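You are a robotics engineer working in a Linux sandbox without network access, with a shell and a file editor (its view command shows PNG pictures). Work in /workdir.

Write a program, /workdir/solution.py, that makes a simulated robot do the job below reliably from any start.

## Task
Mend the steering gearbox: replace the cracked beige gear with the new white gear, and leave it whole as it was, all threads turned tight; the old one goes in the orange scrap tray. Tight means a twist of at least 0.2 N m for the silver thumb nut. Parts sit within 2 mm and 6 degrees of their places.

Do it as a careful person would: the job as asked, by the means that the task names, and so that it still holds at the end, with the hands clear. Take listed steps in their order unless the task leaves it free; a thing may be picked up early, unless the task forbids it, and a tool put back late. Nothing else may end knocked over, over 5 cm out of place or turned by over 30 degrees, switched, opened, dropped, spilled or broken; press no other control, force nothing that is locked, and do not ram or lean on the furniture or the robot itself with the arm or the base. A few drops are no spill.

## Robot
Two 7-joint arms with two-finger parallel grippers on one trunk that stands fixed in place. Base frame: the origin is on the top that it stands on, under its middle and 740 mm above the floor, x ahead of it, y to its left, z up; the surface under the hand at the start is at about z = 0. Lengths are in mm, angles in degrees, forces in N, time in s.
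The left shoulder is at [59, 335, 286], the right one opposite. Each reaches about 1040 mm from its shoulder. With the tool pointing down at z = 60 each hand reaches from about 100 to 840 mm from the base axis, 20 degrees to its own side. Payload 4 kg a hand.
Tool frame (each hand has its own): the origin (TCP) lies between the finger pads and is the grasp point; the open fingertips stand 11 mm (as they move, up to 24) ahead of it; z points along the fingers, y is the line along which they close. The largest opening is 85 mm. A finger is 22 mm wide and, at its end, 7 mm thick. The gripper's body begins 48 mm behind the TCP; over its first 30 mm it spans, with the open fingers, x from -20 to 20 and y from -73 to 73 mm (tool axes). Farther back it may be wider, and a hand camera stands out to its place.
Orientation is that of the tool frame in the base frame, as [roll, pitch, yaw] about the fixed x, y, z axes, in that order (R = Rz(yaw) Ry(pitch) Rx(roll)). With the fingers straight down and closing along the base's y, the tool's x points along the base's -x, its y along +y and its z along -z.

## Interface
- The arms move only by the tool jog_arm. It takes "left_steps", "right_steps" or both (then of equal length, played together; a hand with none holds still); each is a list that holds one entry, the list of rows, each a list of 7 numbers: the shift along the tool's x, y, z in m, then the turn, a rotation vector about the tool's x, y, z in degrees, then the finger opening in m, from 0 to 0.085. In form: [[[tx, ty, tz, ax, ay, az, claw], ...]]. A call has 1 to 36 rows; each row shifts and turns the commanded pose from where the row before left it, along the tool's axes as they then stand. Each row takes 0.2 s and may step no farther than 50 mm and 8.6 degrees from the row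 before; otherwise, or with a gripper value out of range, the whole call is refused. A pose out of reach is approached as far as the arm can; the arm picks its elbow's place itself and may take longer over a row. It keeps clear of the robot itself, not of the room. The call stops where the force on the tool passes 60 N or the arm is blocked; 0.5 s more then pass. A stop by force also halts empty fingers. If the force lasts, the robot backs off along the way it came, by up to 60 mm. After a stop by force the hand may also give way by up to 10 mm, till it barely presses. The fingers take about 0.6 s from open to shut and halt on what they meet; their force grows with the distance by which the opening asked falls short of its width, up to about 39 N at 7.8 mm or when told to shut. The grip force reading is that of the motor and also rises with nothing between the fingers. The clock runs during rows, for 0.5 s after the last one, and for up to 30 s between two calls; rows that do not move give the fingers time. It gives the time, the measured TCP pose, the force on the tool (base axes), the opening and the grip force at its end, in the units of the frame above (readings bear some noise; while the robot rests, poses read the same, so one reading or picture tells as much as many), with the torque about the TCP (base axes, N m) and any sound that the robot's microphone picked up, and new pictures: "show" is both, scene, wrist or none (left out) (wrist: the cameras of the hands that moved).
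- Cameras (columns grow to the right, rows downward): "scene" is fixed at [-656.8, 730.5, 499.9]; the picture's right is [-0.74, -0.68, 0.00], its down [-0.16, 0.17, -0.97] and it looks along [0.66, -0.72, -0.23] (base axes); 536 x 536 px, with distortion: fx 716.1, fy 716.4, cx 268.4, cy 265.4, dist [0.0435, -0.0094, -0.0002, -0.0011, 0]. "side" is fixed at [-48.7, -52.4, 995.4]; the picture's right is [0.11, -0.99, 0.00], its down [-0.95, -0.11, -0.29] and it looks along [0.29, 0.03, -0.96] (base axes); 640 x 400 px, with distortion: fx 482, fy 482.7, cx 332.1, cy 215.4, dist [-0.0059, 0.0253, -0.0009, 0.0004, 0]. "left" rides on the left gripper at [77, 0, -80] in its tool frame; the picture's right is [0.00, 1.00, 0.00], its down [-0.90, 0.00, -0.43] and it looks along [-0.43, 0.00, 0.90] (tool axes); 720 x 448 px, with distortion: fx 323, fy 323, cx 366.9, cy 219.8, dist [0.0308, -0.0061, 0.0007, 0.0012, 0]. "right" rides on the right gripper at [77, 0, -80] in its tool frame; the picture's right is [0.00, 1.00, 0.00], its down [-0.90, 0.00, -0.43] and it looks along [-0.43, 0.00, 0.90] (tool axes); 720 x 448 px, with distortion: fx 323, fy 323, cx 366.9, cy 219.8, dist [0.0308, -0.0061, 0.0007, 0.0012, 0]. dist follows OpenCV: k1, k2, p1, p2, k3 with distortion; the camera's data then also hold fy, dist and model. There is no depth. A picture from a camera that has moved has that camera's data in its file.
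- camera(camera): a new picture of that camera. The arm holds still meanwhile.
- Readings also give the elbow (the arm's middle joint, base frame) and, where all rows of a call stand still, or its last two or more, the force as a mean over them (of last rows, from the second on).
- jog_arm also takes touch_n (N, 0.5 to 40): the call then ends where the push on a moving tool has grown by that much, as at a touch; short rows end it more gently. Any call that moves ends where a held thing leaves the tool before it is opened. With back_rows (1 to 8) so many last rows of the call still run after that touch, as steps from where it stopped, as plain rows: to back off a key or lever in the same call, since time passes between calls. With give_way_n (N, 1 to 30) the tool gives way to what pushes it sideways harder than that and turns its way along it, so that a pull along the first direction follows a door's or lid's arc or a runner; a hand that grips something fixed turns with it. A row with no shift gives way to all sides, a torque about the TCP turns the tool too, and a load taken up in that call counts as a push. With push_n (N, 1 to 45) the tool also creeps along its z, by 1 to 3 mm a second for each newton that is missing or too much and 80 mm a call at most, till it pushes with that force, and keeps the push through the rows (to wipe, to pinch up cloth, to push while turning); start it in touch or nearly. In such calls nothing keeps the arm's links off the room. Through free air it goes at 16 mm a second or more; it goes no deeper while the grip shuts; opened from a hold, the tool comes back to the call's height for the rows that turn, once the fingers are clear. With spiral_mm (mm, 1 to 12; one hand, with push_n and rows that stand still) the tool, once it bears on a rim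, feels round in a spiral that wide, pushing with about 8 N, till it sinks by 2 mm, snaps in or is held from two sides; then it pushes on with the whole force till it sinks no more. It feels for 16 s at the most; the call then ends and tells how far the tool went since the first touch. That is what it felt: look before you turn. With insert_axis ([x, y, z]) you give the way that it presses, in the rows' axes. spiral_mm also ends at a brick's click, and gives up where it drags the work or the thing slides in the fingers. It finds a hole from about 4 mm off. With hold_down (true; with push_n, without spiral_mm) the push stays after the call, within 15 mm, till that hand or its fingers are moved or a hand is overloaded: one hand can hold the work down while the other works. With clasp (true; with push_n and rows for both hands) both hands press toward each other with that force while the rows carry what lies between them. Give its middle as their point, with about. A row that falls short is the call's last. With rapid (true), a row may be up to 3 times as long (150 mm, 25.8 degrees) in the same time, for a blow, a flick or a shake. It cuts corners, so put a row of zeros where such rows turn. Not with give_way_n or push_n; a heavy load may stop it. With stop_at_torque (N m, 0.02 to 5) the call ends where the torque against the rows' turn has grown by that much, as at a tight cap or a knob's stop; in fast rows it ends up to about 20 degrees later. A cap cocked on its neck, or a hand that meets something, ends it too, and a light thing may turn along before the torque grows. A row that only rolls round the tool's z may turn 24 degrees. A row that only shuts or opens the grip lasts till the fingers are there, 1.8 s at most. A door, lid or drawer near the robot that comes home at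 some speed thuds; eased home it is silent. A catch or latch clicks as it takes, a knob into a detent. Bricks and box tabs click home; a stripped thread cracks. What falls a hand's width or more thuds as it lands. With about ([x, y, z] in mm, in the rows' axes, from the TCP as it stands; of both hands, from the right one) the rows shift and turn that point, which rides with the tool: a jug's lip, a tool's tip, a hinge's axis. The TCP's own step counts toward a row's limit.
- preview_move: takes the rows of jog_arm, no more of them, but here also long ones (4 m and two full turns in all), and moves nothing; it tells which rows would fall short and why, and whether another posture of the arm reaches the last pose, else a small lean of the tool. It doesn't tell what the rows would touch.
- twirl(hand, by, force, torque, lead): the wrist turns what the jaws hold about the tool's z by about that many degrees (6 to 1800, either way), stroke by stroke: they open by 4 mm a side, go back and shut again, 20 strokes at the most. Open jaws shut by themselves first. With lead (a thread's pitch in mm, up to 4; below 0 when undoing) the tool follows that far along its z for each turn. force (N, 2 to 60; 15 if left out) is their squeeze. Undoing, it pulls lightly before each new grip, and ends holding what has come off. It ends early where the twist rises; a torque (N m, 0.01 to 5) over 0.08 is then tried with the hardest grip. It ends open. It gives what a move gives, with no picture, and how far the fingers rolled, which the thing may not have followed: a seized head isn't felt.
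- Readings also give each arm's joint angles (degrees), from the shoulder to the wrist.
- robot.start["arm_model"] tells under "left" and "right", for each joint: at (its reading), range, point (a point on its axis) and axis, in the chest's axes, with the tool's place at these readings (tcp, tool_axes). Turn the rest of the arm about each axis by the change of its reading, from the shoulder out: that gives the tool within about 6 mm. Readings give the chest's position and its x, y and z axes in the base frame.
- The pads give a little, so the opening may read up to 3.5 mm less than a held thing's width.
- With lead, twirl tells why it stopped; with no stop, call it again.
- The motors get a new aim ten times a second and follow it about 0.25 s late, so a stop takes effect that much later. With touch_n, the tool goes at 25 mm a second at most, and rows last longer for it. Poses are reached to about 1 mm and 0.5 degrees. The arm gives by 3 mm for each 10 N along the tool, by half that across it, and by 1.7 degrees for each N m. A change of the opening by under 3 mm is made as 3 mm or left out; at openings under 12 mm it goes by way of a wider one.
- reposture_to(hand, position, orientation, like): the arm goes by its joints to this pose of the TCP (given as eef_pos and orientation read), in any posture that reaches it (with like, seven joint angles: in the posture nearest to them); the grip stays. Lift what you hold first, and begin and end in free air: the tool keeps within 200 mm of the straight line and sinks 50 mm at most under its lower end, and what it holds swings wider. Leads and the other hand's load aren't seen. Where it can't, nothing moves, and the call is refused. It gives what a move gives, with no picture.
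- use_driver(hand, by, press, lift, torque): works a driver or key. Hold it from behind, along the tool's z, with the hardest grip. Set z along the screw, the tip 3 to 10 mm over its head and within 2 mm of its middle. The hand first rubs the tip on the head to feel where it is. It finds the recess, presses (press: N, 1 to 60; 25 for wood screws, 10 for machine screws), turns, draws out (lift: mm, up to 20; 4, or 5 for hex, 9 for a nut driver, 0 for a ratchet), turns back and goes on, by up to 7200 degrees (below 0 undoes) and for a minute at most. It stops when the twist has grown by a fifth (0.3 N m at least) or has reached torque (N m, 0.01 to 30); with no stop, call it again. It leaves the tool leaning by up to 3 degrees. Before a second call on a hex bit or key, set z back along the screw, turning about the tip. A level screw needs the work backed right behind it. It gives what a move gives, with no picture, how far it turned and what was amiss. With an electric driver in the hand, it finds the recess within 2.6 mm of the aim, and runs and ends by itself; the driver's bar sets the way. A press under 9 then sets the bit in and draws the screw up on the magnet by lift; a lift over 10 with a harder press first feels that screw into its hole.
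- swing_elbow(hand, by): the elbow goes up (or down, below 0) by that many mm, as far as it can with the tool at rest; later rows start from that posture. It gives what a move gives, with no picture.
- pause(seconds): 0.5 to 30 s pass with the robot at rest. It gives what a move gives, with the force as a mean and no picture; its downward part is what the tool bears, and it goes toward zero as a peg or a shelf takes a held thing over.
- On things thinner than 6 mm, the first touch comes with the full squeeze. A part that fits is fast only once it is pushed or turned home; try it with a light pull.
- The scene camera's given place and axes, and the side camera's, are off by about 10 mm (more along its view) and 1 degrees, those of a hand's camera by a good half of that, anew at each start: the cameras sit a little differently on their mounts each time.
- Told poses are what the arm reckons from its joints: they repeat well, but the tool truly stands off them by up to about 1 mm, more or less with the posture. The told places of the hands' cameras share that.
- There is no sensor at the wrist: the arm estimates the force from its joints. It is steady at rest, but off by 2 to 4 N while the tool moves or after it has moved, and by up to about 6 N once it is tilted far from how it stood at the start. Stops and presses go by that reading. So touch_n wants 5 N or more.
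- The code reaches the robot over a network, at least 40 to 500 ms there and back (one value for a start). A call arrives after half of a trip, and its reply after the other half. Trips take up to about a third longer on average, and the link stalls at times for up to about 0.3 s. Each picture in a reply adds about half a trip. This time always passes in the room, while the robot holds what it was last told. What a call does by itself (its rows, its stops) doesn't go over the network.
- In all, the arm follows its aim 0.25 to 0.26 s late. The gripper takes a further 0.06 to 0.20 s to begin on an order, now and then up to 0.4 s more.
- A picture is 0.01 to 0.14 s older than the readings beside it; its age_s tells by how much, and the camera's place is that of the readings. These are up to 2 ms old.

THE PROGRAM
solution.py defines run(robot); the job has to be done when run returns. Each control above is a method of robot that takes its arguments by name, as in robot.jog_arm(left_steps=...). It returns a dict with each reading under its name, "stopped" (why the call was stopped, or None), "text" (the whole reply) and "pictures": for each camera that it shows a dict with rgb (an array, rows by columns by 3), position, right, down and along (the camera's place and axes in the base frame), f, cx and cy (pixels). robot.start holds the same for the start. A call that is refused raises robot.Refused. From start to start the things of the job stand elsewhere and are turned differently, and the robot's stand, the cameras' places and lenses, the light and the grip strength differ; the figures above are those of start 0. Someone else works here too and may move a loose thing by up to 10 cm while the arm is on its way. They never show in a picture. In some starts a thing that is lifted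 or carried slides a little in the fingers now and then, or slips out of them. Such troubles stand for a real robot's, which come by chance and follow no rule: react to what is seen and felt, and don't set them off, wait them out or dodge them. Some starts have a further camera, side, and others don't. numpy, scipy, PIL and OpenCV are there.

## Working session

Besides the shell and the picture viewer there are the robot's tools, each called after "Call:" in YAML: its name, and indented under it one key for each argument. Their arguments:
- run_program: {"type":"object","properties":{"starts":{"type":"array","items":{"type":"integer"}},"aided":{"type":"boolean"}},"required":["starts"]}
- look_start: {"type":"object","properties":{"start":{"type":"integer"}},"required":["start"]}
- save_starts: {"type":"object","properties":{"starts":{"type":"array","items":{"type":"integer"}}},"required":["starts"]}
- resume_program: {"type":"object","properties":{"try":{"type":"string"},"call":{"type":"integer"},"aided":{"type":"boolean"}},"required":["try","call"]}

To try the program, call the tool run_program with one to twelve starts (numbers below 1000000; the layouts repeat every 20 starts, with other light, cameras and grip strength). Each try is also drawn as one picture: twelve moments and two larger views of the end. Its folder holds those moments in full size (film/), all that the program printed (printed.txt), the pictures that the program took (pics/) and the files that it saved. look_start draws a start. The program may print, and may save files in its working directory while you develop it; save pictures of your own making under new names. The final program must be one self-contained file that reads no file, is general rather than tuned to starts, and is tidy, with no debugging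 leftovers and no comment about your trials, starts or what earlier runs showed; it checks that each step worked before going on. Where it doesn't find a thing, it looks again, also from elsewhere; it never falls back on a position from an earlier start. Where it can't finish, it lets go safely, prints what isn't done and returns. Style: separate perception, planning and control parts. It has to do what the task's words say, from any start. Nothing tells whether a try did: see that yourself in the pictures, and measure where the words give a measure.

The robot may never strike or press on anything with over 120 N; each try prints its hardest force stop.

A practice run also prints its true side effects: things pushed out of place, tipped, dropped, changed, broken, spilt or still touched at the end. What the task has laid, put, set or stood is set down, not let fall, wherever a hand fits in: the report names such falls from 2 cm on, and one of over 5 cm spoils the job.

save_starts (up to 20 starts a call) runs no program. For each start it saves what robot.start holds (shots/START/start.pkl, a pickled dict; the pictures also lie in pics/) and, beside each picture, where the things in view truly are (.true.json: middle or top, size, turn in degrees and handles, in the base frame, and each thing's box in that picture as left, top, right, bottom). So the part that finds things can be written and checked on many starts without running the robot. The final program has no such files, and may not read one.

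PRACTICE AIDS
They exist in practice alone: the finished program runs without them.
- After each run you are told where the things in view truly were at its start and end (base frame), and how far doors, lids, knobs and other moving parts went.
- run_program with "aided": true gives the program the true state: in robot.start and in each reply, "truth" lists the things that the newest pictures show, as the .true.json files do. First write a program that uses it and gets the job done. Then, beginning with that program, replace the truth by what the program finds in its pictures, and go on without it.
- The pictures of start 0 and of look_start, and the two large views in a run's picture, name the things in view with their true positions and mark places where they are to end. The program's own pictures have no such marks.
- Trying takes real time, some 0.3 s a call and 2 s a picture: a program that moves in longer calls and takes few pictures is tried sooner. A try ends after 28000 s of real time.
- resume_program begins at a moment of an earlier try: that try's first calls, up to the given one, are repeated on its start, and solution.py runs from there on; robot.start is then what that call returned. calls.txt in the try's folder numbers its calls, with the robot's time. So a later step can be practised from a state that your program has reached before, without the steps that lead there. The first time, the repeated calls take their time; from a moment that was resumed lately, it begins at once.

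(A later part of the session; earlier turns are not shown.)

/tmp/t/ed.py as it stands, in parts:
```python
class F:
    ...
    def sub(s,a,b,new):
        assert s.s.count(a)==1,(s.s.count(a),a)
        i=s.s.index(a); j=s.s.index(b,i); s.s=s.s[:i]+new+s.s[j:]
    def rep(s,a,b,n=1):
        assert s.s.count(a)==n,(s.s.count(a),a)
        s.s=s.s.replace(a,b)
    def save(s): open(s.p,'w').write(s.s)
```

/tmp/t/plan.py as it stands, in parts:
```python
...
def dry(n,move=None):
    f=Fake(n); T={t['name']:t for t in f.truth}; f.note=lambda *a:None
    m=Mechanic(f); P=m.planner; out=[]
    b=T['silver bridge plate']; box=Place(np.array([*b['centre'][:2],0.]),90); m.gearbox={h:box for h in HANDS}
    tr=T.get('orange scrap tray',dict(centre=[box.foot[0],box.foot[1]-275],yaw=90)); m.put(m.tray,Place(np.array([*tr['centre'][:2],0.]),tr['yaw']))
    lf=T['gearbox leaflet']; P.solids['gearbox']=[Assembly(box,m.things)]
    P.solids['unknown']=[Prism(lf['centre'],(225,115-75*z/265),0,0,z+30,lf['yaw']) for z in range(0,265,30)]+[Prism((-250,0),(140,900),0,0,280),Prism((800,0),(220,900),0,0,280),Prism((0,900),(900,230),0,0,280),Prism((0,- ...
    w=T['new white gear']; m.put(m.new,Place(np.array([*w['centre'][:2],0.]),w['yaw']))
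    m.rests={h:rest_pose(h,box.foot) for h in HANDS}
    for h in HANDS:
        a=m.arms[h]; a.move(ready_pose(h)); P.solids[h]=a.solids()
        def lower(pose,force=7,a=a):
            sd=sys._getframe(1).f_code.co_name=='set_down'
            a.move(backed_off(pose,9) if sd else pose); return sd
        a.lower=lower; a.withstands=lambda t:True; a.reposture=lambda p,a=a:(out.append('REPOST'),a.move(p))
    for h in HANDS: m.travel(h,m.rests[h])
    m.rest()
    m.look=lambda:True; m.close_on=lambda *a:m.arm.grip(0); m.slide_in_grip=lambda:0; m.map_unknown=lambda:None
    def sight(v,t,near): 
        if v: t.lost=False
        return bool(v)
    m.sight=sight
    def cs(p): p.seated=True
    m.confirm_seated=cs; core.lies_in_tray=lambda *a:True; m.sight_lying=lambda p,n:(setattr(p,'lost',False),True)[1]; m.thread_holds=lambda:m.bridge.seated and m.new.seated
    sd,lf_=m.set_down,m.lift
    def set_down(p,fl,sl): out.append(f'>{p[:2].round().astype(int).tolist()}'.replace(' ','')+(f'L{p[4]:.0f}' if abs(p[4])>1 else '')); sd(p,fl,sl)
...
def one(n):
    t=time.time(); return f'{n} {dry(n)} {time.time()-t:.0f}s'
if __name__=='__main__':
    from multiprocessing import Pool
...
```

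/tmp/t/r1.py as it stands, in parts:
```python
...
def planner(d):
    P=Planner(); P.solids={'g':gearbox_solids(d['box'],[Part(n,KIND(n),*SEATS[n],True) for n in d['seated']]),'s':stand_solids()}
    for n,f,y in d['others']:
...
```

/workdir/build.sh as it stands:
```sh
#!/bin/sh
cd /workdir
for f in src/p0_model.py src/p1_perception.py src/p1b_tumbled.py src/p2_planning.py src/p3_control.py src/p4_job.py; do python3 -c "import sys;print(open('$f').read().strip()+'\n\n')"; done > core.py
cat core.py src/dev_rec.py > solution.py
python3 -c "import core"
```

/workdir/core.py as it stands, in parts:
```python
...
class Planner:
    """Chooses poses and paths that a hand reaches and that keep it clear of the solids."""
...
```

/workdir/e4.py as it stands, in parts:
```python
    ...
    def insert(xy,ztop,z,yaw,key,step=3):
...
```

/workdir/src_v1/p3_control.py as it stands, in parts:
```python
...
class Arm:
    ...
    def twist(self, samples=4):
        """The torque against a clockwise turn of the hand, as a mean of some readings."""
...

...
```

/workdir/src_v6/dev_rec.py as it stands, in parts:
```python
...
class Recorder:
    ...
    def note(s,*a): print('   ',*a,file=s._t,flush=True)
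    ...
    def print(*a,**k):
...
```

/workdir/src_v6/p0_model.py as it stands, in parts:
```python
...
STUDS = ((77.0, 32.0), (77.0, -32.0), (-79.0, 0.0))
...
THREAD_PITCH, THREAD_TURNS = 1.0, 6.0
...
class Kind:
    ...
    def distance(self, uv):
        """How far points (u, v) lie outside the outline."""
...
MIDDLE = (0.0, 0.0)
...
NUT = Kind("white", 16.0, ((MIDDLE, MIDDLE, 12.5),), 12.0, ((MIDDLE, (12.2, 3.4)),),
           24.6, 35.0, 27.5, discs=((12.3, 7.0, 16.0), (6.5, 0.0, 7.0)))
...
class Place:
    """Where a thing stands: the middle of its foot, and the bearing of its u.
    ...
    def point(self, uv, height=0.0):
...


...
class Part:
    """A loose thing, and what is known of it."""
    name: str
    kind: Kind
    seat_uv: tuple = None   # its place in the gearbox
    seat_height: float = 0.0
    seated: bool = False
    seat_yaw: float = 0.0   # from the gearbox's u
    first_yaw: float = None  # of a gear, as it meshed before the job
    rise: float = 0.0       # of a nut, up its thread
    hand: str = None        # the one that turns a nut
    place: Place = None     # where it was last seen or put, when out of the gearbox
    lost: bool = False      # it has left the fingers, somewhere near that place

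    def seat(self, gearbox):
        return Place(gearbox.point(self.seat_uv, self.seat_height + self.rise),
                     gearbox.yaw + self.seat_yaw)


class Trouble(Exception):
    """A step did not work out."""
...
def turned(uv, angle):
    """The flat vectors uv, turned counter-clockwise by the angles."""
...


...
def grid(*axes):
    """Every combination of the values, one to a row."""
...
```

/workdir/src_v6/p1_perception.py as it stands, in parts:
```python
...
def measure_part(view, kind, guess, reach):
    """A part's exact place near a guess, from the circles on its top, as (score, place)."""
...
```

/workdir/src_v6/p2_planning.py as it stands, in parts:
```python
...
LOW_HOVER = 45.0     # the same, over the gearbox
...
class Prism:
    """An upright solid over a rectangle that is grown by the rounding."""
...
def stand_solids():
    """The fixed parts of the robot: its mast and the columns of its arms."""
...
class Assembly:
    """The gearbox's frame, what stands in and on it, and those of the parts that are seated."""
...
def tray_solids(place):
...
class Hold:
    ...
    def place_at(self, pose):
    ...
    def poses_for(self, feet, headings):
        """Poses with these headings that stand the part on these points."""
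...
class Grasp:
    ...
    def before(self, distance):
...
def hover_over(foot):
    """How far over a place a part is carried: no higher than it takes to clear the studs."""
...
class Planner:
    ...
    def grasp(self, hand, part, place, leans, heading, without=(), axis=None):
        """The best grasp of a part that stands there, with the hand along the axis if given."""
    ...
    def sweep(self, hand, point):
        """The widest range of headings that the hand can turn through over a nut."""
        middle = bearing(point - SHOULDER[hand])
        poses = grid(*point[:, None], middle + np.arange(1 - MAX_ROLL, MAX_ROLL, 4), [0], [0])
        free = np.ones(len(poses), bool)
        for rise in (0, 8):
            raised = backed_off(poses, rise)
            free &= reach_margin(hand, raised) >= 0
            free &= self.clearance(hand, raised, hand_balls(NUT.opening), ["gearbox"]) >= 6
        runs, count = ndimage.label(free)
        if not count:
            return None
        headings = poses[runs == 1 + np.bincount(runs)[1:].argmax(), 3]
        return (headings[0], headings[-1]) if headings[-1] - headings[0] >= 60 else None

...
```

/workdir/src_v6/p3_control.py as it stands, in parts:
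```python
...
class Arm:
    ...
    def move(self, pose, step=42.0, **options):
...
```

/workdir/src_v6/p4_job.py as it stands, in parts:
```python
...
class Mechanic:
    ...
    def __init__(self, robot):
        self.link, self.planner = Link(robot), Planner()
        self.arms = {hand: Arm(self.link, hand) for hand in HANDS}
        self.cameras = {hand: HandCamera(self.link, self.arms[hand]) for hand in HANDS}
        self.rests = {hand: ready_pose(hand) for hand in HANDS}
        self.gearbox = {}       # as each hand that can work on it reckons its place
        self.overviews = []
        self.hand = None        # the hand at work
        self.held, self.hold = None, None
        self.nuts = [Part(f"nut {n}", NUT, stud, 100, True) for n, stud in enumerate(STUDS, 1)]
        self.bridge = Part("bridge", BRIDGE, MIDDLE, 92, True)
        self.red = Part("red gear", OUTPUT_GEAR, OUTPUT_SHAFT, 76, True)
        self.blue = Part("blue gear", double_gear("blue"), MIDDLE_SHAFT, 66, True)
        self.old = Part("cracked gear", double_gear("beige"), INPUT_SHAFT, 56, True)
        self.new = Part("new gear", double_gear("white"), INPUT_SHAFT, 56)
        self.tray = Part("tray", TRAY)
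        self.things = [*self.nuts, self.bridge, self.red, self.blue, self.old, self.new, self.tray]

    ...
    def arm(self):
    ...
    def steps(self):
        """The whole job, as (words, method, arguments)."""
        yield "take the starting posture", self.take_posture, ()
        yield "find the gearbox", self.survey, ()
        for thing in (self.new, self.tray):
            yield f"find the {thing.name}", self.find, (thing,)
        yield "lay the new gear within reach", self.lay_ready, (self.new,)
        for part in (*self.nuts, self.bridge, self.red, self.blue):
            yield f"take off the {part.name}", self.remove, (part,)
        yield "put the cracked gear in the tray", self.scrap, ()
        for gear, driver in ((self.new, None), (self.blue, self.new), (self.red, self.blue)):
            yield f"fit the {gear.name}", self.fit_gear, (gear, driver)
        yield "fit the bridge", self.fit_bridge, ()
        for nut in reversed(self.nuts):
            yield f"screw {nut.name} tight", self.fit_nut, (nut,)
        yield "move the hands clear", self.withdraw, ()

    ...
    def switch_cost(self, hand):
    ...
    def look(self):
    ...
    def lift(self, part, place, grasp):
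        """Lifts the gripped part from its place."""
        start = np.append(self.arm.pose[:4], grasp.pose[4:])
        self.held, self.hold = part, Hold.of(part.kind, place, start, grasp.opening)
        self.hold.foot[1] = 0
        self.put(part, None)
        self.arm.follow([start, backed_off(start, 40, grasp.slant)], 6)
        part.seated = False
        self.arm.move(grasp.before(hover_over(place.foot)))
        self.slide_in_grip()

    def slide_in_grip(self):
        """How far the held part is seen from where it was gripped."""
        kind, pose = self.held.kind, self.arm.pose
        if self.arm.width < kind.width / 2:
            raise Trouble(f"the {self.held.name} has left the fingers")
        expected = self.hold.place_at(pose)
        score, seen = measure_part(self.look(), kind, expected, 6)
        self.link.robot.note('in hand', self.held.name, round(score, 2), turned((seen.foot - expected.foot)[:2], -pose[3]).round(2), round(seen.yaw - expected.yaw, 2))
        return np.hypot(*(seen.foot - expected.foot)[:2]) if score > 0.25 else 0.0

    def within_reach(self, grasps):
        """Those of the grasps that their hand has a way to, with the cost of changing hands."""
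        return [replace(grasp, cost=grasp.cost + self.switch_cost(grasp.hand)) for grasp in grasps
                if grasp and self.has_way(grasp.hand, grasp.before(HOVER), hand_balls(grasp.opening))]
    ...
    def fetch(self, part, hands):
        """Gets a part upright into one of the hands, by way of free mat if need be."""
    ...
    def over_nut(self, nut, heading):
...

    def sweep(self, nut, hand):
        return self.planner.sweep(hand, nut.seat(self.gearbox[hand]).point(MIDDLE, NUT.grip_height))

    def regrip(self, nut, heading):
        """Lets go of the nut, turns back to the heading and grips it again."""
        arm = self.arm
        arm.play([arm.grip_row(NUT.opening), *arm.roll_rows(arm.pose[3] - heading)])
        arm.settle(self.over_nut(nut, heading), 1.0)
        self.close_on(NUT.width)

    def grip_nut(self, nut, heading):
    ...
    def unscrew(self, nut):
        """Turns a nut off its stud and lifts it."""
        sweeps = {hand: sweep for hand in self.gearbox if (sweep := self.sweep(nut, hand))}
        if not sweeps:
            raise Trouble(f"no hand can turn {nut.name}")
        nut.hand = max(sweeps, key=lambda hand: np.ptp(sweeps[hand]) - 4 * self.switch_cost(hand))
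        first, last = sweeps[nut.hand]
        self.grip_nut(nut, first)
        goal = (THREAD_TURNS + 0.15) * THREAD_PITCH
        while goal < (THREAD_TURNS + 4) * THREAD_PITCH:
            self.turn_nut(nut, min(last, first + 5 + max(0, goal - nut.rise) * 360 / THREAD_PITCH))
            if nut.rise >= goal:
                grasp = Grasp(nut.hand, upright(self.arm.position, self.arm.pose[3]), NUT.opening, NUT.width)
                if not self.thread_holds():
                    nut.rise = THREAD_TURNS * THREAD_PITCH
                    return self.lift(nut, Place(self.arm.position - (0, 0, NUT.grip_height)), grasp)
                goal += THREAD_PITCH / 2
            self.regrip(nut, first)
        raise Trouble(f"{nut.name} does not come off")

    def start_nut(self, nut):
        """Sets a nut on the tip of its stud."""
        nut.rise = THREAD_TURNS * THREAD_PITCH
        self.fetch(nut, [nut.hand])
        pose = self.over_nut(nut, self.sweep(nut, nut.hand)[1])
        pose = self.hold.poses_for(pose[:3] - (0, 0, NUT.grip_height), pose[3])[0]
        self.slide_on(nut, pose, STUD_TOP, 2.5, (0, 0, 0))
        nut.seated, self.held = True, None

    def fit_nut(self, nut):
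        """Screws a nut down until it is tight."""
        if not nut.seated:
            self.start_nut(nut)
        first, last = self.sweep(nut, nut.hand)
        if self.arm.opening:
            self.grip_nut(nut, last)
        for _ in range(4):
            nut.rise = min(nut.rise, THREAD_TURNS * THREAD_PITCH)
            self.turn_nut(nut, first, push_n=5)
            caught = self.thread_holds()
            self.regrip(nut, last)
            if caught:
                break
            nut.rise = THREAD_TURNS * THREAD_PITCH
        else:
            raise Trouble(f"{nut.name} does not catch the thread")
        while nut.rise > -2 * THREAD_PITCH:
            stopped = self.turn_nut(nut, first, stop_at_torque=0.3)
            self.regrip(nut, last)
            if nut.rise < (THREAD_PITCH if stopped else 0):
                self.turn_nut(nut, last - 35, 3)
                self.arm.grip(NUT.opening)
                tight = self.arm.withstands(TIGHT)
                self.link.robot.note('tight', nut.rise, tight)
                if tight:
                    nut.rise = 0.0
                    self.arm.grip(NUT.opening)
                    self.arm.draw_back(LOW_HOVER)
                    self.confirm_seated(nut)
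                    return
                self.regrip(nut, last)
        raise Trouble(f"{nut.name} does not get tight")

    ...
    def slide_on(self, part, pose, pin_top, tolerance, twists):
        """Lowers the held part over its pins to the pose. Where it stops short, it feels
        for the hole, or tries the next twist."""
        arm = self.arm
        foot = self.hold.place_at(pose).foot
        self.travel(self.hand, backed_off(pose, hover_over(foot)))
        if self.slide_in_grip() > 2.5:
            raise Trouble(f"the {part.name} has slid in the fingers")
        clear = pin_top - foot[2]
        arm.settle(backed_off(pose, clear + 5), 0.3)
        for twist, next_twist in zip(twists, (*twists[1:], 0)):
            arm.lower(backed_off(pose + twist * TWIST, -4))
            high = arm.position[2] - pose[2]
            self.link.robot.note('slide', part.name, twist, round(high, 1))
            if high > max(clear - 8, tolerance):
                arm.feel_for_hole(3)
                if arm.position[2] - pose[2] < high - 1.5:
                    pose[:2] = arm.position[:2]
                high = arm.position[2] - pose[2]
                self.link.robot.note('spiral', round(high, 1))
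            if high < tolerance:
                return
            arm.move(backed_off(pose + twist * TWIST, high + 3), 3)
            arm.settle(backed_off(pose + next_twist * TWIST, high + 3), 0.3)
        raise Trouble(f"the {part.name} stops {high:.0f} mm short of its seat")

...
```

```bash
cd /workdir && cat > /tmp/t/fx2.py <<'E'
import sys; sys.path.insert(0,'/tmp/t')
from ed import F
j=F('p4_job.py')
j.rep('''        self.arm.move(grasp.before(hover_over(place.foot)))
        self.slide_in_grip()

    def slide_in_grip(self):
        """How far the held part is seen from where it was gripped."""
        kind, pose = self.held.kind, self.arm.pose
        if self.arm.width < kind.width / 2:
            raise Trouble(f"the {self.held.name} has left the fingers")
        expected = self.hold.place_at(pose)
        score, seen = measure_part(self.look(), kind, expected, 6)
        self.link.robot.note('in hand', self.held.name, round(score, 2), turned((seen.foot - expected.foot)[:2], -pose[3]).round(2), round(seen.yaw - expected.yaw, 2))
        return np.hypot(*(seen.foot - expected.foot)[:2]) if score > 0.25 else 0.0
''','''        self.arm.move(grasp.before(hover_over(place.foot)))
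        self.confirm_held()

    def confirm_held(self):
        if self.arm.width < self.held.kind.width / 2:
            raise Trouble(f"the {self.held.name} has left the fingers")

    def confirm_true_in_grip(self):
        """Looks whether the held part still hangs where it was gripped."""
        self.confirm_held()
        expected = self.hold.place_at(self.arm.pose)
        score, seen = measure_part(self.look(), self.held.kind, expected, 6)
        self.link.robot.note('in hand', self.held.name, round(score, 2), turned((seen.foot - expected.foot)[:2], -self.arm.pose[3]).round(2), round(seen.yaw - expected.yaw, 2))
        if score > 0.25 and np.hypot(*(seen.foot - expected.foot)[:2]) > 2.1:
            raise Trouble(f"the {self.held.name} has slid in the fingers")
''')
j.rep('''        if self.slide_in_grip() > 2.5:
            raise Trouble(f"the {part.name} has slid in the fingers")
''','''        self.confirm_true_in_grip()
''')
j.rep('''        for the hole, or tries the next twist."""''','''        for the hole, or tries the next twist; a gear in mesh is not twisted, since that
        would turn the whole train."""''')
j.rep('''            if high < tolerance:
                return
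            arm.move(''','''            if high < tolerance:
                return
            if part.kind.teeth and high < 7:
                break
            arm.move(''')
j.rep('''    def sweep(self, nut, hand):
        return self.planner.sweep(hand, nut.seat(self.gearbox[hand]).point(MIDDLE, NUT.grip_height))
''','''    def sweeps(self, nut, hands):
        """For each of these hands that can turn a nut, the range of its headings."""
        sweeps = {hand: self.planner.sweep(hand, nut.seat(self.gearbox[hand]).point(MIDDLE, NUT.grip_height))
                  for hand in hands}
        if not any(sweeps.values()):
            raise Trouble(f"no hand can turn the {nut.name}")
        return {hand: sweep for hand, sweep in sweeps.items() if sweep}
''')
j.rep('''        sweeps = {hand: sweep for hand in self.gearbox if (sweep := self.sweep(nut, hand))}
        if not sweeps:
            raise Trouble(f"no hand can turn {nut.name}")
''','''        sweeps = self.sweeps(nut, self.gearbox)
''')
j.rep('''    def start_nut(self, nut):
        """Sets a nut on the tip of its stud."""
        nut.rise = THREAD_TURNS * THREAD_PITCH
        self.fetch(nut, [nut.hand])
        pose = self.over_nut(nut, self.sweep(nut, nut.hand)[1])
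        pose = self.hold.poses_for(pose[:3] - (0, 0, NUT.grip_height), pose[3])[0]
''','''    def start_nut(self, nut, heading):
        """Sets a nut on the tip of its stud."""
        nut.rise = THREAD_TURNS * THREAD_PITCH
        self.fetch(nut, [nut.hand])
        pose = self.hold.poses_for(nut.seat(self.gearbox[nut.hand]).foot, heading)[0]
''')
j.rep('''        if not nut.seated:
            self.start_nut(nut)
        first, last = self.sweep(nut, nut.hand)
        if self.arm.opening:
            self.grip_nut(nut, last)
''','''        first, last = self.sweeps(nut, [nut.hand])[nut.hand]
        if nut.seated:
            self.grip_nut(nut, last)
        else:
            self.start_nut(nut, last)
''')
j.rep('''[Part(f"nut {n}", NUT, stud, 100, True) for n, stud in enumerate(STUDS, 1)]''',
 '''[Part(f"{rank} nut", NUT, stud, 100, True)
                     for rank, stud in zip(("first", "second", "third"), STUDS)]''')
j.rep('f"screw {nut.name} tight"','f"screw the {nut.name} tight"')
for w in ('does not come off','does not catch the thread','does not get tight'):
    j.rep('f"{nut.name} '+w,'f"the {nut.name} '+w)
j.save()
E
python3 /tmp/t/fx2.py && ./build.sh && cat fake.py && grep -n "nut.name\|def sweep" src/p4_job.py
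```

```text
"""kinematic stand-in for planning tests"""
import numpy as np, pickle, glob, json
from scipy.spatial.transform import Rotation as Rot
class Refused(Exception): pass
class Fake:
    Refused=Refused
    def __init__(s,n):
        d=pickle.load(open(f'/workdir/shots/{n}/start.pkl','rb')); th={}
        for f in glob.glob(f'/workdir/shots/{n}/pics/*.true.json'):
            for t in json.load(open(f))['things']: th[t['name']]=t
        s.truth=list(th.values()); d['truth']=s.truth; s.start=d; s.s={k:v for k,v in d.items() if k!='pictures'}
    def camera(s,camera): return {'pictures':{camera:s.start['pictures'][camera]},'truth':s.truth}
    def jog_arm(s,**k):
        h='left' if 'left_steps' in k else 'right'; side=1 if h=='left' else -1; st=s.s=dict(s.s)
        p=np.array(st[h+'_eef_pos'],float); R=Rot.from_euler('xyz',st[h+'_orientation'],degrees=True); q=list(st[h+'_joint angles'])
        sh=np.array([60,330*side,286.])
        def rel():
            M=R.as_matrix(); w=p-310*M[:,2]-sh; return np.degrees(np.arctan2(M[0,1],-M[1,1])-np.arctan2(w[1],w[0])),w
        assert len(k[h+'_steps'][0])<=36
        for r in k[h+'_steps'][0]:
            assert np.linalg.norm(r[:3])<=0.05 and (np.linalg.norm(r[3:6])<=8.6 or (r[3]==r[4]==0 and abs(r[5])<=24.0001)),r
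            r0=rel()[0]; p=p+R.apply(r[:3])*1000; R=R*Rot.from_rotvec(r[3:6],degrees=True); st['t']+=0.2
            r1=rel()[0]; r0u=-side*q[6]; r0u=r0u+(r0-r0u+180)%360-180; q[6]=-side*(r0u+(r1-r0+180)%360-180); st[h+'_gripper_width']=r[6]*1000
        w=rel()[1]; d=np.linalg.norm(w); az=np.arctan2(w[1],w[0]); el=np.arcsin(w[2]/d)+np.arccos(np.clip((421**2+d*d-314**2)/(2*421*d),-1,1))
        q[0]=-side*np.degrees(az); st[h+'_elbow']=(sh+421*np.array([np.cos(el)*np.cos(az),np.cos(el)*np.sin(az),np.sin(el)])).tolist()
        st['t']+=0.7; st[h+'_eef_pos']=p.round(1).tolist(); st[h+'_orientation']=R.as_euler('xyz',degrees=True).round(1).tolist(); st[h+'_joint angles']=q
        return st
49:            yield f"screw the {nut.name} tight", self.fit_nut, (nut,)
501:    def sweeps(self, nut, hands):
506:            raise Trouble(f"no hand can turn the {nut.name}")
551:        raise Trouble(f"the {nut.name} does not come off")
577:            raise Trouble(f"the {nut.name} does not catch the thread")
593:        raise Trouble(f"the {nut.name} does not get tight")
```

```bash
cd /workdir && sed -i "s/m.slide_in_grip=lambda:0/m.confirm_true_in_grip=m.confirm_held=lambda:0/; s/T={t\['name'\]:t for t in f.truth};/T=move or {t['name']:t for t in f.truth};/" /tmp/t/plan.py && cat > /tmp/t/plan3.py <<'E'
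import sys,time; sys.path.insert(0,'/tmp/t')
from plan import *
def layout(seed):
    r=np.random.default_rng(seed)
    while 1:
        g=np.array([r.choice([150,200,250,300,350]),r.choice(np.arange(-365,340,50))],float)
        box=Place(np.append(g,0),90); A=Assembly(box,[]); S=stand_solids()
        d=lambda p,sol:min(s.distance(np.array([[*p,5.]]))[0] for s in sol)
        if min(d(box.point(uv)[:2],S[-2:]) for uv in ((0,0),(100,0),(-100,0)))<(150 if g[0]<290 else 0): continue
        for _ in range(50):
            if r.random()<0.6: t,ty=g+(0,-275),-90.
            else: t,ty=g+turned((r.uniform(170,280),0),r.uniform(0,360)),r.uniform(0,360)
            lf=g+(r.uniform(215,325),r.uniform(-110,110)); lf[0]=max(lf[0],420); ly=-90+r.uniform(-18,18); L=Prism(lf,(225,115),0,0,100,ly)
            w=g+turned((r.uniform(100,290),0),r.uniform(0,360))
            tp=Place(np.append(t,0),ty); corners=[tp.point(uv)[:2] for uv in grid((-70,0,70),(-55,0,55))]
            if min(d(c,[*S,A.hull,L]) for c in corners)<12 or t[0]<100 or abs(t[1])>600: continue
            if d(w,[*S,A.hull,L,*tray_solids(tp)])<50 or w[0]<-10 or w[0]>480 or abs(w[1])>600: continue
            if min(d(box.point(uv)[:2],[L]) for uv in grid((-100,100),(-50,50)))<40: continue
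            return {'silver bridge plate':dict(centre=g),'orange scrap tray':dict(centre=t,yaw=ty),'gearbox leaflet':dict(centre=lf,yaw=ly),'new white gear':dict(centre=w,yaw=r.uniform(0,360))}
def one(seed):
    T=layout(seed); t=time.time()
    try: res=dry(0,T)
    except Exception as e: res='FAIL setup '+repr(e)
    head=' '.join(f"{k.split()[-1][:4]}{np.round(v['centre']).astype(int).tolist()}".replace(' ','') for k,v in T.items())
    return f"{seed} {head} | "+(res[-150:] if 'FAIL' in res or 'Traceback' in res else 'ok '+res[-7:])+f' {time.time()-t:.0f}s'
if __name__=='__main__':
    from multiprocessing import Pool
    a=sys.argv[1:]; seeds=range(int(a[1]),int(a[2])) if a[0]=='r' else map(int,a)
    for r in Pool(2).imap(one,seeds): print(r,flush=True)
E
OMP_NUM_THREADS=1 nohup python3 /tmp/t/plan3.py r 0 120 > /tmp/t/plan3.out 2>&1 &
sleep 570; cat /tmp/t/plan3.out | cut -c1-240
```

```text
0 plat[350,85] tray[350,-190] leaf[580,134] gear[192,99] | ok r t=753 5s
1 plat[250,-15] tray[250,-290] leaf[549,29] gear[99,67] | ok r t=803 10s
2 plat[350,-215] tray[350,-490] leaf[655,-305] gear[441,6] | ok r t=758 6s
3 plat[350,-315] tray[350,-590] leaf[653,-297] gear[169,-291] | ok l t=852 11s
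4 plat[300,335] tray[300,60] leaf[611,345] gear[127,416] | ok l t=783 7s
5 plat[300,235] tray[300,-40] leaf[603,177] gear[48,224] | ok r t=839 8s
6 plat[250,35] tray[250,-240] leaf[561,64] gear[302,241] | ok r t=785 6s
7 plat[350,85] tray[390,337] leaf[661,-24] gear[104,135] | ok l t=790 6s
8 plat[300,-165] tray[300,-440] leaf[546,-271] gear[163,-56] | ok r t=751 5s
9 plat[350,-165] tray[296,-415] leaf[660,-73] gear[168,-148] | ok r t=786 7s
10 plat[300,335] tray[300,60] leaf[622,339] gear[179,240] | ok l t=806 6s
11 plat[300,-15] tray[300,-290] leaf[588,-64] gear[180,-234] | ok r t=783 11s
12 plat[300,-215] tray[300,-490] leaf[575,-301] gear[128,-164] | ok r t=788 6s
13 plat[350,235] tray[350,-40] leaf[579,258] gear[121,158] | ok r t=823 6s
14 plat[300,-115] tray[300,-390] leaf[586,-63] gear[326,80] | ok r t=761 5s
15 plat[350,135] tray[350,-140] leaf[611,223] gear[223,313] | ok l t=798 6s
16 plat[250,35] tray[102,150] leaf[570,-9] gear[364,171] | ok l t=777 5s
17 plat[300,235] tray[300,-40] leaf[582,127] gear[172,266] | ok r t=823 7s
18 plat[350,-115] tray[350,-390] leaf[606,-104] gear[194,18] | ok r t=756 5s
19 plat[250,-65] tray[250,-340] leaf[546,-50] gear[92,-63] | ok r t=794 9s
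20 plat[350,-165] tray[350,-440] leaf[672,-239] gear[289,28] | ok r t=760 5s
21 plat[200,85] tray[200,-190] leaf[487,72] gear[53,111] | ok r t=829 11s
22 plat[300,-115] tray[300,-390] leaf[571,-78] gear[42,-155] | ok r t=803 7s
23 plat[250,85] tray[250,-190] leaf[486,21] gear[120,100] | ok l t=800 11s
24 plat[300,-65] tray[300,-340] leaf[521,-18] gear[187,-40] | ok r t=760 5s
25 plat[350,-365] tray[208,-527] leaf[674,-408] gear[312,-124] | ok r t=750 8s
26 plat[350,-15] tray[350,-290] leaf[572,32] gear[214,-168] | ok r t=774 6s
27 plat[350,-315] tray[136,-184] leaf[633,-258] gear[314,-527] | ok r t=807 8s
28 plat[300,235] tray[300,-40] leaf[605,305] gear[143,470] | ok r t=861 17s
29 plat[350,-365] tray[443,-144] leaf[611,-469] gear[228,-114] | :r >[220,-560] blu:r >[120,140] cra:r >[443,-144] new:r blu:r red:r bri:r thi:r FAIL screw the second nut tight: no hand can turn the second nut t=618 5s
30 plat[300,-65] tray[300,-340] leaf[580,-120] gear[90,107] | ok r t=759 5s
31 plat[250,135] tray[250,-140] leaf[540,34] gear[382,117] | ok r t=791 10s
32 plat[350,-265] tray[350,-540] leaf[667,-315] gear[202,-283] | ok r t=792 7s
33 plat[350,-65] tray[350,-340] leaf[567,-5] gear[247,-82] | ok r t=757 4s
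34 plat[350,135] tray[350,-140] leaf[631,76] gear[467,171] | ok l t=754 4s
35 plat[350,-65] tray[350,-340] leaf[673,-96] gear[457,-45] | ok r t=758 4s
36 plat[250,-115] tray[250,-390] leaf[527,-165] gear[342,41] | ok r t=782 17s
37 plat[300,85] tray[300,-190] leaf[517,161] gear[329,327] | ok r t=803 7s
38 plat[200,-15] tray[200,-290] leaf[492,-60] gear[318,107] | ok r t=814 15s
39 plat[350,-15] tray[350,-290] leaf[668,22] gear[403,204] | ok r t=747 5s
40 plat[250,135] tray[250,-140] leaf[543,57] gear[322,316] | ok r t=786 6s
41 plat[300,335] tray[300,60] leaf[602,444] gear[176,502] | ok l t=789 6s
42 plat[300,-65] tray[300,-340] leaf[589,-79] gear[211,150] | ok r t=747 5s
43 plat[250,85] tray[250,-190] leaf[511,74] gear[202,350] | ok l t=825 22s
44 plat[300,-315] tray[300,-590] leaf[575,-380] gear[252,-33] | ok r t=766 6s
45 plat[350,35] tray[350,-240] leaf[671,28] gear[169,-158] | ok r t=783 5s
46 plat[250,-165] tray[250,-440] leaf[514,-233] gear[131,-127] | ok r t=790 6s
47 plat[250,-65] tray[250,-340] leaf[548,-1] gear[54,-229] | ok r t=822 8s
48 plat[250,35] tray[250,-240] leaf[574,-69] gear[335,232] | ok r t=791 6s
49 plat[350,35] tray[350,-240] leaf[657,52] gear[478,-155] | ok r t=750 5s
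50 plat[300,185] tray[300,-90] leaf[556,267] gear[105,207] | ok r t=767 5s
51 plat[350,-165] tray[350,-440] leaf[648,-193] gear[232,-194] | ok r t=807 7s
52 plat[350,85] tray[350,-190] leaf[620,165] gear[112,16] | ok r t=771 6s
53 plat[300,-365] tray[232,-592] leaf[623,-362] gear[242,-81] | ok r t=749 5s
54 plat[200,-15] tray[200,-290] leaf[476,60] gear[43,105] | ok r t=794 11s
55 plat[350,235] tray[350,-40] leaf[631,134] gear[464,214] | ok r t=792 6s
56 plat[350,335] tray[350,60] leaf[609,274] gear[153,466] | ok l t=786 6s
57 plat[350,-15] tray[350,-290] leaf[598,17] gear[148,-153] | ok r t=779 5s
58 plat[250,-165] tray[250,-440] leaf[495,-66] gear[111,-220] | ok r t=798 9s
59 plat[300,35] tray[300,-240] leaf[548,-23] gear[195,-64] | ok r t=750 11s
60 plat[350,-15] tray[350,-290] leaf[649,59] gear[225,-17] | ok r t=743 4s
61 plat[250,-115] tray[250,-390] leaf[568,-12] gear[377,78] | ok r t=755 4s
62 plat[250,85] tray[250,-190] leaf[543,155] gear[37,225] | ok l t=806 26s
63 plat[250,35] tray[250,-240] leaf[522,-15] gear[-1,174] | ok r t=803 14s
64 plat[350,-15] tray[350,-290] leaf[590,-23] gear[145,147] | ok r t=750 5s
65 plat[250,-15] tray[250,-290] leaf[559,13] gear[72,191] | ok r t=793 6s
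66 plat[350,285] tray[292,71] leaf[618,228] gear[451,164] | ok l t=784 7s
67 plat[300,-65] tray[246,-336] leaf[556,-125] gear[246,163] | ok r t=797 10s
68 plat[250,-15] tray[250,-290] leaf[527,24] gear[2,-125] | ok r t=792 10s
69 plat[150,35] tray[268,-169] leaf[429,117] gear[265,138] | ok l t=831 44s
70 plat[300,-115] tray[300,-390] leaf[614,-51] gear[444,-69] | ok r t=780 7s
71 plat[350,-215] tray[350,-490] leaf[649,-185] gear[242,-231] | ok r t=794 8s
72 plat[350,235] tray[350,-40] leaf[590,150] gear[208,164] | ok r t=826 7s
73 plat[350,-15] tray[350,-290] leaf[658,34] gear[236,20] | ok r t=746 5s
74 plat[200,-15] tray[200,-290] leaf[506,11] gear[320,-51] | ok r t=812 10s
75 plat[300,-215] tray[300,-490] leaf[565,-141] gear[85,-93] | ok r t=798 6s
76 plat[250,135] tray[232,-135] leaf[508,224] gear[119,163] | ok r t=775 7s
77 plat[300,35] tray[226,-233] leaf[612,-39] gear[172,143] | ok r t=797 7s
78 plat[300,-65] tray[242,154] leaf[568,-37] gear[75,86] | ok r t=774 6s
79 plat[350,-315] tray[350,-590] leaf[669,-394] gear[215,-132] | ok r t=752 10s
80 plat[350,185] tray[350,-90] leaf[574,111] gear[112,146] | ok r t=760 6s
81 plat[300,285] tray[300,10] leaf[624,248] gear[365,521] | ok l t=755 8s
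82 plat[300,335] tray[300,60] leaf[594,373] gear[430,508] | ok l t=777 8s
83 plat[300,-165] tray[300,-440] leaf[584,-207] gear[412,-260] | ok r t=757 9s
84 plat[300,135] tray[300,-140] leaf[551,243] gear[175,383] | ok l t=789 14s
85 plat[300,-365] tray[112,-562] leaf[605,-393] gear[431,-433] | ok r t=762 9s
86 plat[350,85] tray[350,-190] leaf[670,112] gear[415,319] | ok r t=796 9s
87 plat[300,35] tray[300,-240] leaf[563,56] gear[217,200] | ok r t=767 11s
88 plat[350,135] tray[350,-140] leaf[637,98] gear[232,178] | ok l t=790 8s
89 plat[350,35] tray[350,-240] leaf[577,-20] gear[203,-200] | ok r t=783 13s
90 plat[300,-115] tray[300,-390] leaf[607,-113] gear[265,113] | ok r t=749 7s
91 plat[300,-165] tray[231,86] leaf[615,-212] gear[143,-244] | ok r t=798 9s
92 plat[250,85] tray[250,-190] leaf[535,-16] gear[112,88] | ok l t=793 7s
93 plat[350,335] tray[350,60] leaf[584,379] gear[187,475] | ok l t=789 11s
94 plat[350,185] tray[350,-90] leaf[665,254] gear[164,367] | ok r t=774 8s
95 plat[250,35] tray[250,-240] leaf[568,99] gear[85,55] | ok r t=814 13s
96 plat[350,135] tray[120,150] leaf[640,45] gear[380,406] | ok l t=781 9s
97 plat[250,-15] tray[250,-290] leaf[568,-75] gear[140,44] | ok r t=811 11s
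98 plat[300,235] tray[300,-40] leaf[558,159] gear[183,323] | ok r t=840 13s
99 plat[350,-15] tray[350,-290] leaf[621,89] gear[302,187] | ok r t=753 11s
100 plat[300,235] tray[300,-40] leaf[607,141] gear[329,437] | ok r t=795 11s
101 plat[300,-115] tray[300,-390] leaf[572,-27] gear[129,-74] | ok r t=747 12s
102 plat[250,35] tray[169,-151] leaf[563,49] gear[363,128] | ok l t=769 14s
103 plat[250,-165] tray[250,-440] leaf[512,-269] gear[81,-63] | ok l t=828 22s
104 plat[300,235] tray[300,-40] leaf[574,291] gear[159,249] | ok r t=826 13s
105 plat[200,85] tray[200,-190] leaf[513,82] gear[192,323] | ok r t=825 21s
106 plat[300,-65] tray[300,-340] leaf[547,-164] gear[125,-86] | ok r t=755 16s
107 plat[350,-15] tray[350,-290] leaf[626,91] gear[418,195] | ok r t=748 9s
108 plat[350,85] tray[350,-190] leaf[577,32] gear[241,57] | ok r t=756 11s
109 plat[250,35] tray[135,-161] leaf[549,101] gear[132,76] | ok l t=782 34s
110 plat[300,-15] tray[300,-290] leaf[522,15] gear[95,69] | ok r t=759 19s
111 plat[300,-265] tray[300,-540] leaf[612,-335] gear[420,-196] | ok r t=797 13s
112 plat[300,235] tray[300,-40] leaf[569,229] gear[91,144] | ok r t=832 10s
113 plat[300,-265] tray[300,-540] leaf[595,-194] gear[417,-341] | ok r t=749 10s
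114 plat[350,-265] tray[350,-540] leaf[642,-241] gear[168,-280] | ok r t=798 17s
115 plat[300,135] tray[300,-140] leaf[535,126] gear[215,-26] | ok l t=760 9s
116 plat[350,335] tray[350,60] leaf[631,291] gear[191,333] | ok l t=820 11s
117 plat[350,-115] tray[350,-390] leaf[598,-71] gear[224,-163] | ok r t=790 10s
118 plat[300,335] tray[300,60] leaf[611,241] gear[95,437] | ok l t=796 10s
119 plat[250,135] tray[258,-51] leaf[527,29] gear[439,350] | ok r t=833 12s
```

```bash
cd /workdir && cat > /tmp/t/fx3.py <<'E'
import sys; sys.path.insert(0,'/tmp/t')
from ed import F
m=F('p0_model.py')
m.rep('''    hand: str = None        # the one that turns a nut
''','''    hand: str = None        # the one that turns a nut
    sweep: tuple = None     # the headings that this hand turns between
''')
m.save()
j=F('p4_job.py')
j.sub('''    def sweeps(self, nut, hands):''','''    def regrip(''','''    def choose_turner(self, nut):
        """Notes the hand that turns a nut farthest in one stroke."""
        sweeps = {hand: self.planner.sweep(hand, nut.seat(gearbox).point(MIDDLE, NUT.grip_height))
                  for hand, gearbox in self.gearbox.items()}
        hands = [hand for hand in sweeps if sweeps[hand]]
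        if not hands:
            raise Trouble(f"no hand can turn the {nut.name}")
        nut.hand = max(hands, key=lambda hand: np.ptp(sweeps[hand]) - 4 * self.switch_cost(hand))
        nut.sweep = sweeps[nut.hand]

''')
j.sub('''        sweeps = self.sweeps(nut, self.gearbox)''','''        self.grip_nut(nut, first)''','''        self.choose_turner(nut)
        first, last = nut.sweep
''')
j.rep("first, last = self.sweeps(nut, [nut.hand])[nut.hand]","first, last = nut.sweep")
j.save()
E
python3 /tmp/t/fx3.py && ./build.sh && OMP_NUM_THREADS=1 python3 /tmp/t/plan3.py 29 28 && python3 - <<'E'
import sys; sys.path.insert(0,'/tmp/t')
from plan3 import *
import core
s=core.Planner.sweep
def sw(self,h,p):
    r=s(self,h,p); print(h,p.round(),r); return r
core.Planner.sweep=sw
print(dry(0,layout(29)))
E
```

```text
29 plat[350,-365] tray[443,-144] leaf[611,-469] gear[228,-114] | ok r t=865 8s
28 plat[300,235] tray[300,-40] leaf[605,305] gear[143,470] | ok r t=861 23s
left [ 318. -288.  128.] (np.float64(-201.34064795999416), np.float64(66.65935204000586))
right [ 318. -288.  128.] (np.float64(-124.75388725443675), np.float64(143.24611274556327))
left [ 382. -288.  128.] (np.float64(-196.4788820695203), np.float64(-12.478882069520282))
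right [ 382. -288.  128.] (np.float64(21.431407971172508), np.float64(141.43140797117252))
left [ 350. -444.  128.] None
right [ 350. -444.  128.] (np.float64(-155.4599607304857), np.float64(112.5400392695143))
fir:r >[300,-560] sec:l >[240,-200] thi:r >[400,-560] bri:r >[196,86] red:r >[220,-560] blu:r >[120,140] cra:r >[443,-144] new:r blu:r red:r bri:r thi:r sec:l fir:r t=865
```

```bash
cd /workdir && python3 - <<'E'
import sys; sys.path.insert(0,'/tmp/t')
from ed import F
p=F('p2_planning.py')
p.rep("        for rise in (0, 8):\n","        for rise in (0, 8, LOW_HOVER):\n")
p.save()
E
./build.sh && OMP_NUM_THREADS=1 python3 /tmp/t/plan3.py 29 25 && OMP_NUM_THREADS=1 timeout 560 python3 /tmp/t/plan.py $(seq 0 19) 2>&1 | sed 's/ >\[[-0-9,]*\]//g' | cut -c1-230
```

```text
29 plat[350,-365] tray[443,-144] leaf[611,-469] gear[228,-114] | ok r t=853 8s
25 plat[350,-365] tray[208,-527] leaf[674,-408] gear[312,-124] | ok r t=750 10s
0 fir:r sec:r thi:r bri:r red:r blu:r cra:l new:r blu:r red:r bri:r thi:r sec:r fir:r t=823 38s
1 new:r(l-11s0)L-11 fir:l sec:l thi:l bri:l red:l blu:l cra:l new:l blu:l red:l bri:l thi:l sec:l fir:l t=829 10s
2 fir:l sec:l thi:l bri:l red:l blu:l cra:l new:r(l0s-15) blu:l red:l bri:l thi:l sec:l fir:l t=803 12s
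3 fir:r sec:r thi:r bri:r red:r blu:r cra:r cra:l new:r blu:r red:r bri:r thi:r sec:r fir:r t=963 12s
4 fir:r sec:r thi:r bri:r red:r blu:r cra:r new:l blu:r red:r bri:r thi:r sec:r fir:r t=824 14s
5 fir:l sec:l thi:l bri:l red:l blu:l cra:l new:l blu:l red:l bri:l thi:l sec:l fir:l t=776 12s
6 fir:r sec:r thi:r bri:r red:r blu:r cra:r cra:l new:r blu:r red:r bri:r thi:r sec:r fir:r t=828 10s
7 fir:r sec:r thi:r bri:r red:r blu:r cra:l new:r blu:r red:r bri:r thi:r sec:r fir:r t=832 39s
8 fir:r sec:r thi:r bri:r red:r blu:r cra:r cra:l new:r blu:r red:r bri:r thi:r sec:r fir:r t=952 12s
9 new:r(l17s0)L17 fir:r sec:r thi:r bri:r red:r blu:r cra:l new:r blu:r red:r bri:r thi:r sec:r fir:r t=833 30s
10 fir:l sec:l thi:l bri:l red:l blu:l cra:l new:l blu:l red:l bri:l thi:l sec:l fir:l t=776 11s
11 new:r(l32s0)L32 fir:r sec:r thi:r bri:r red:r blu:r cra:l new:r blu:r red:r bri:r thi:r sec:r fir:r t=860 17s
12 fir:r sec:r thi:r bri:r red:r blu:r cra:l new:l blu:r red:r bri:r thi:r sec:r fir:r t=795 20s
13 fir:r sec:r thi:r bri:r red:r blu:r cra:r cra:l new:r blu:r red:r bri:r thi:r sec:r fir:r t=959 18s
14 fir:r sec:r thi:r bri:r red:r blu:r cra:l new:r blu:r red:r bri:r thi:r sec:r fir:r t=810 10s
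15 fir:r sec:r thi:r bri:r red:r blu:r cra:l new:r blu:r red:r bri:r thi:r sec:r fir:r t=813 12s
16 fir:r sec:r thi:r bri:r red:r blu:r cra:l new:r blu:r red:r bri:r thi:r sec:r fir:r t=795 9s
17 fir:r sec:r thi:r bri:r red:r blu:r cra:l new:r blu:r red:r bri:r thi:r sec:r fir:r t=805 8s
18 fir:r sec:r thi:r bri:r red:r blu:r cra:r new:r blu:r red:r bri:r thi:r sec:r fir:r t=765 8s
19 fir:r sec:r thi:r bri:r red:r blu:r cra:l new:l blu:r red:r bri:r thi:r sec:r fir:r t=811 15s
```

```bash
cd /workdir && grep -v "robot.note(" core.py | awk 'length>110{print NR": "length": "$0}' | cut -c1-150; grep -v "robot.note(" core.py | awk 'length>100' | wc -l; wc -l core.py; python3 - <<'E'
import ast,collections,re
src=''.join(l for l in open('core.py') if 'robot.note(' not in l); t=ast.parse(src)
names=collections.Counter(re.findall(r'[A-Za-z_]\w*',src))
for n in ast.walk(t):
    if isinstance(n,(ast.FunctionDef,ast.ClassDef)) and names[n.name]<2: print('unused',n.name)
    if isinstance(n,ast.Name) and isinstance(n.ctx,ast.Store) and names[n.id]<2: print('unused var',n.id)
    if isinstance(n,ast.alias) and names[n.asname or n.name]<2: print('unused import',n.name)
    if isinstance(n,ast.FunctionDef):
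        loads={x.id for x in ast.walk(n) if isinstance(x,ast.Name) and isinstance(x.ctx,ast.Load)}
        for x in ast.walk(n):
            if isinstance(x,ast.Name) and isinstance(x.ctx,ast.Store) and x.id not in loads and x.id!='_': print('unread local',n.name,x.id)
        for a in n.args.args:
            if a.arg not in loads and a.arg!='self': print('unused arg',n.name,a.arg)
E
```

```text
518: 113:     ring = np.array([[place.point(uv, TRAY_FLOOR) for uv in turned((kind.radius + 5, 0), np.arange(0, 360, 5))]])
738: 118:         support = sum(edges.support(points, along[:, None], MEDIUM)[0].mean(-1) for edges in self.edges if len(lines))
797: 116:         edge, inside = np.split(view.sample(shade, mouth[:, None] + spots @ np.swapaxes(axes[..., :2], 1, 2)), 2, 1)
798: 111:         return np.clip((np.sort(edge)[:, 2] - inside.mean(-1)) / 0.4, 0, 1) * np.minimum(1, 2 * np.abs(facing))
832: 111:             patches = cv2.GaussianBlur(image, (0, 0), sigma) - 0.7 * cv2.GaussianBlur(image, (0, 0), 2 * sigma)
836: 115:         tops = np.argwhere((likeness > 0) & (likeness == ndimage.maximum_filter(likeness, 1 + 2 * int(size / 12))))
1179: 113:         yield width, poses, np.abs(wanted - lean) + 0.2 * np.abs(lean) + 0.6 * np.abs(aside) + 1.2 * (10 - depth)
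1255: 112:     return [ready_pose(hand), upright((430, 130 * SIDE[hand], 380), 0), upright((290, 60 * SIDE[hand], 330), 0)]
1360: 111:         poses = grid(target[0] + spread, target[1] + spread, [z], heading + np.arange(0, 360, 20), [lean], [0])
1392: 114:         for width, poses, costs in (disc_pinches if part.kind.is_round else plate_pinches)(part.kind, part.place):
1449: 111:         found = self.best(hand, poses[usable], costs[usable], hold.balls, (), HOVER, hold.slant, 0.6 * gap, 35)
1465: 115:             costs = 0.4 * np.hypot(spots[:, 0], spots[:, 1]) + 2 * abs(tilt) + 0.04 * np.abs(poses[:, 3] - heading)
1572: 111:             stopped = self.call("jog_arm", **{f"{self.hand}_steps": [rows[first:first + MAX_ROWS]]}, **options)
1622: 111:         self.call("reposture_to", hand=self.hand, position=pose[:3].tolist(), orientation=orientation.tolist(),
1852: 118:             self.planner.solids[thing.name] = tray_solids(place) if thing is self.tray else [Shape(thing.kind, place)]
1880: 119:         for hand in sorted(self.gearbox, key=lambda h: np.linalg.norm(point - SHOULDER[h]) + 25 * self.switch_cost(h)):
2122: 113:         ways = {hand: way for hand in self.gearbox if (way := self.planner.into_tray(hand, hold, tray.place, 0))}
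91
2328 core.py
unread local match_gearbox count
unused run
unread local best_of score
```

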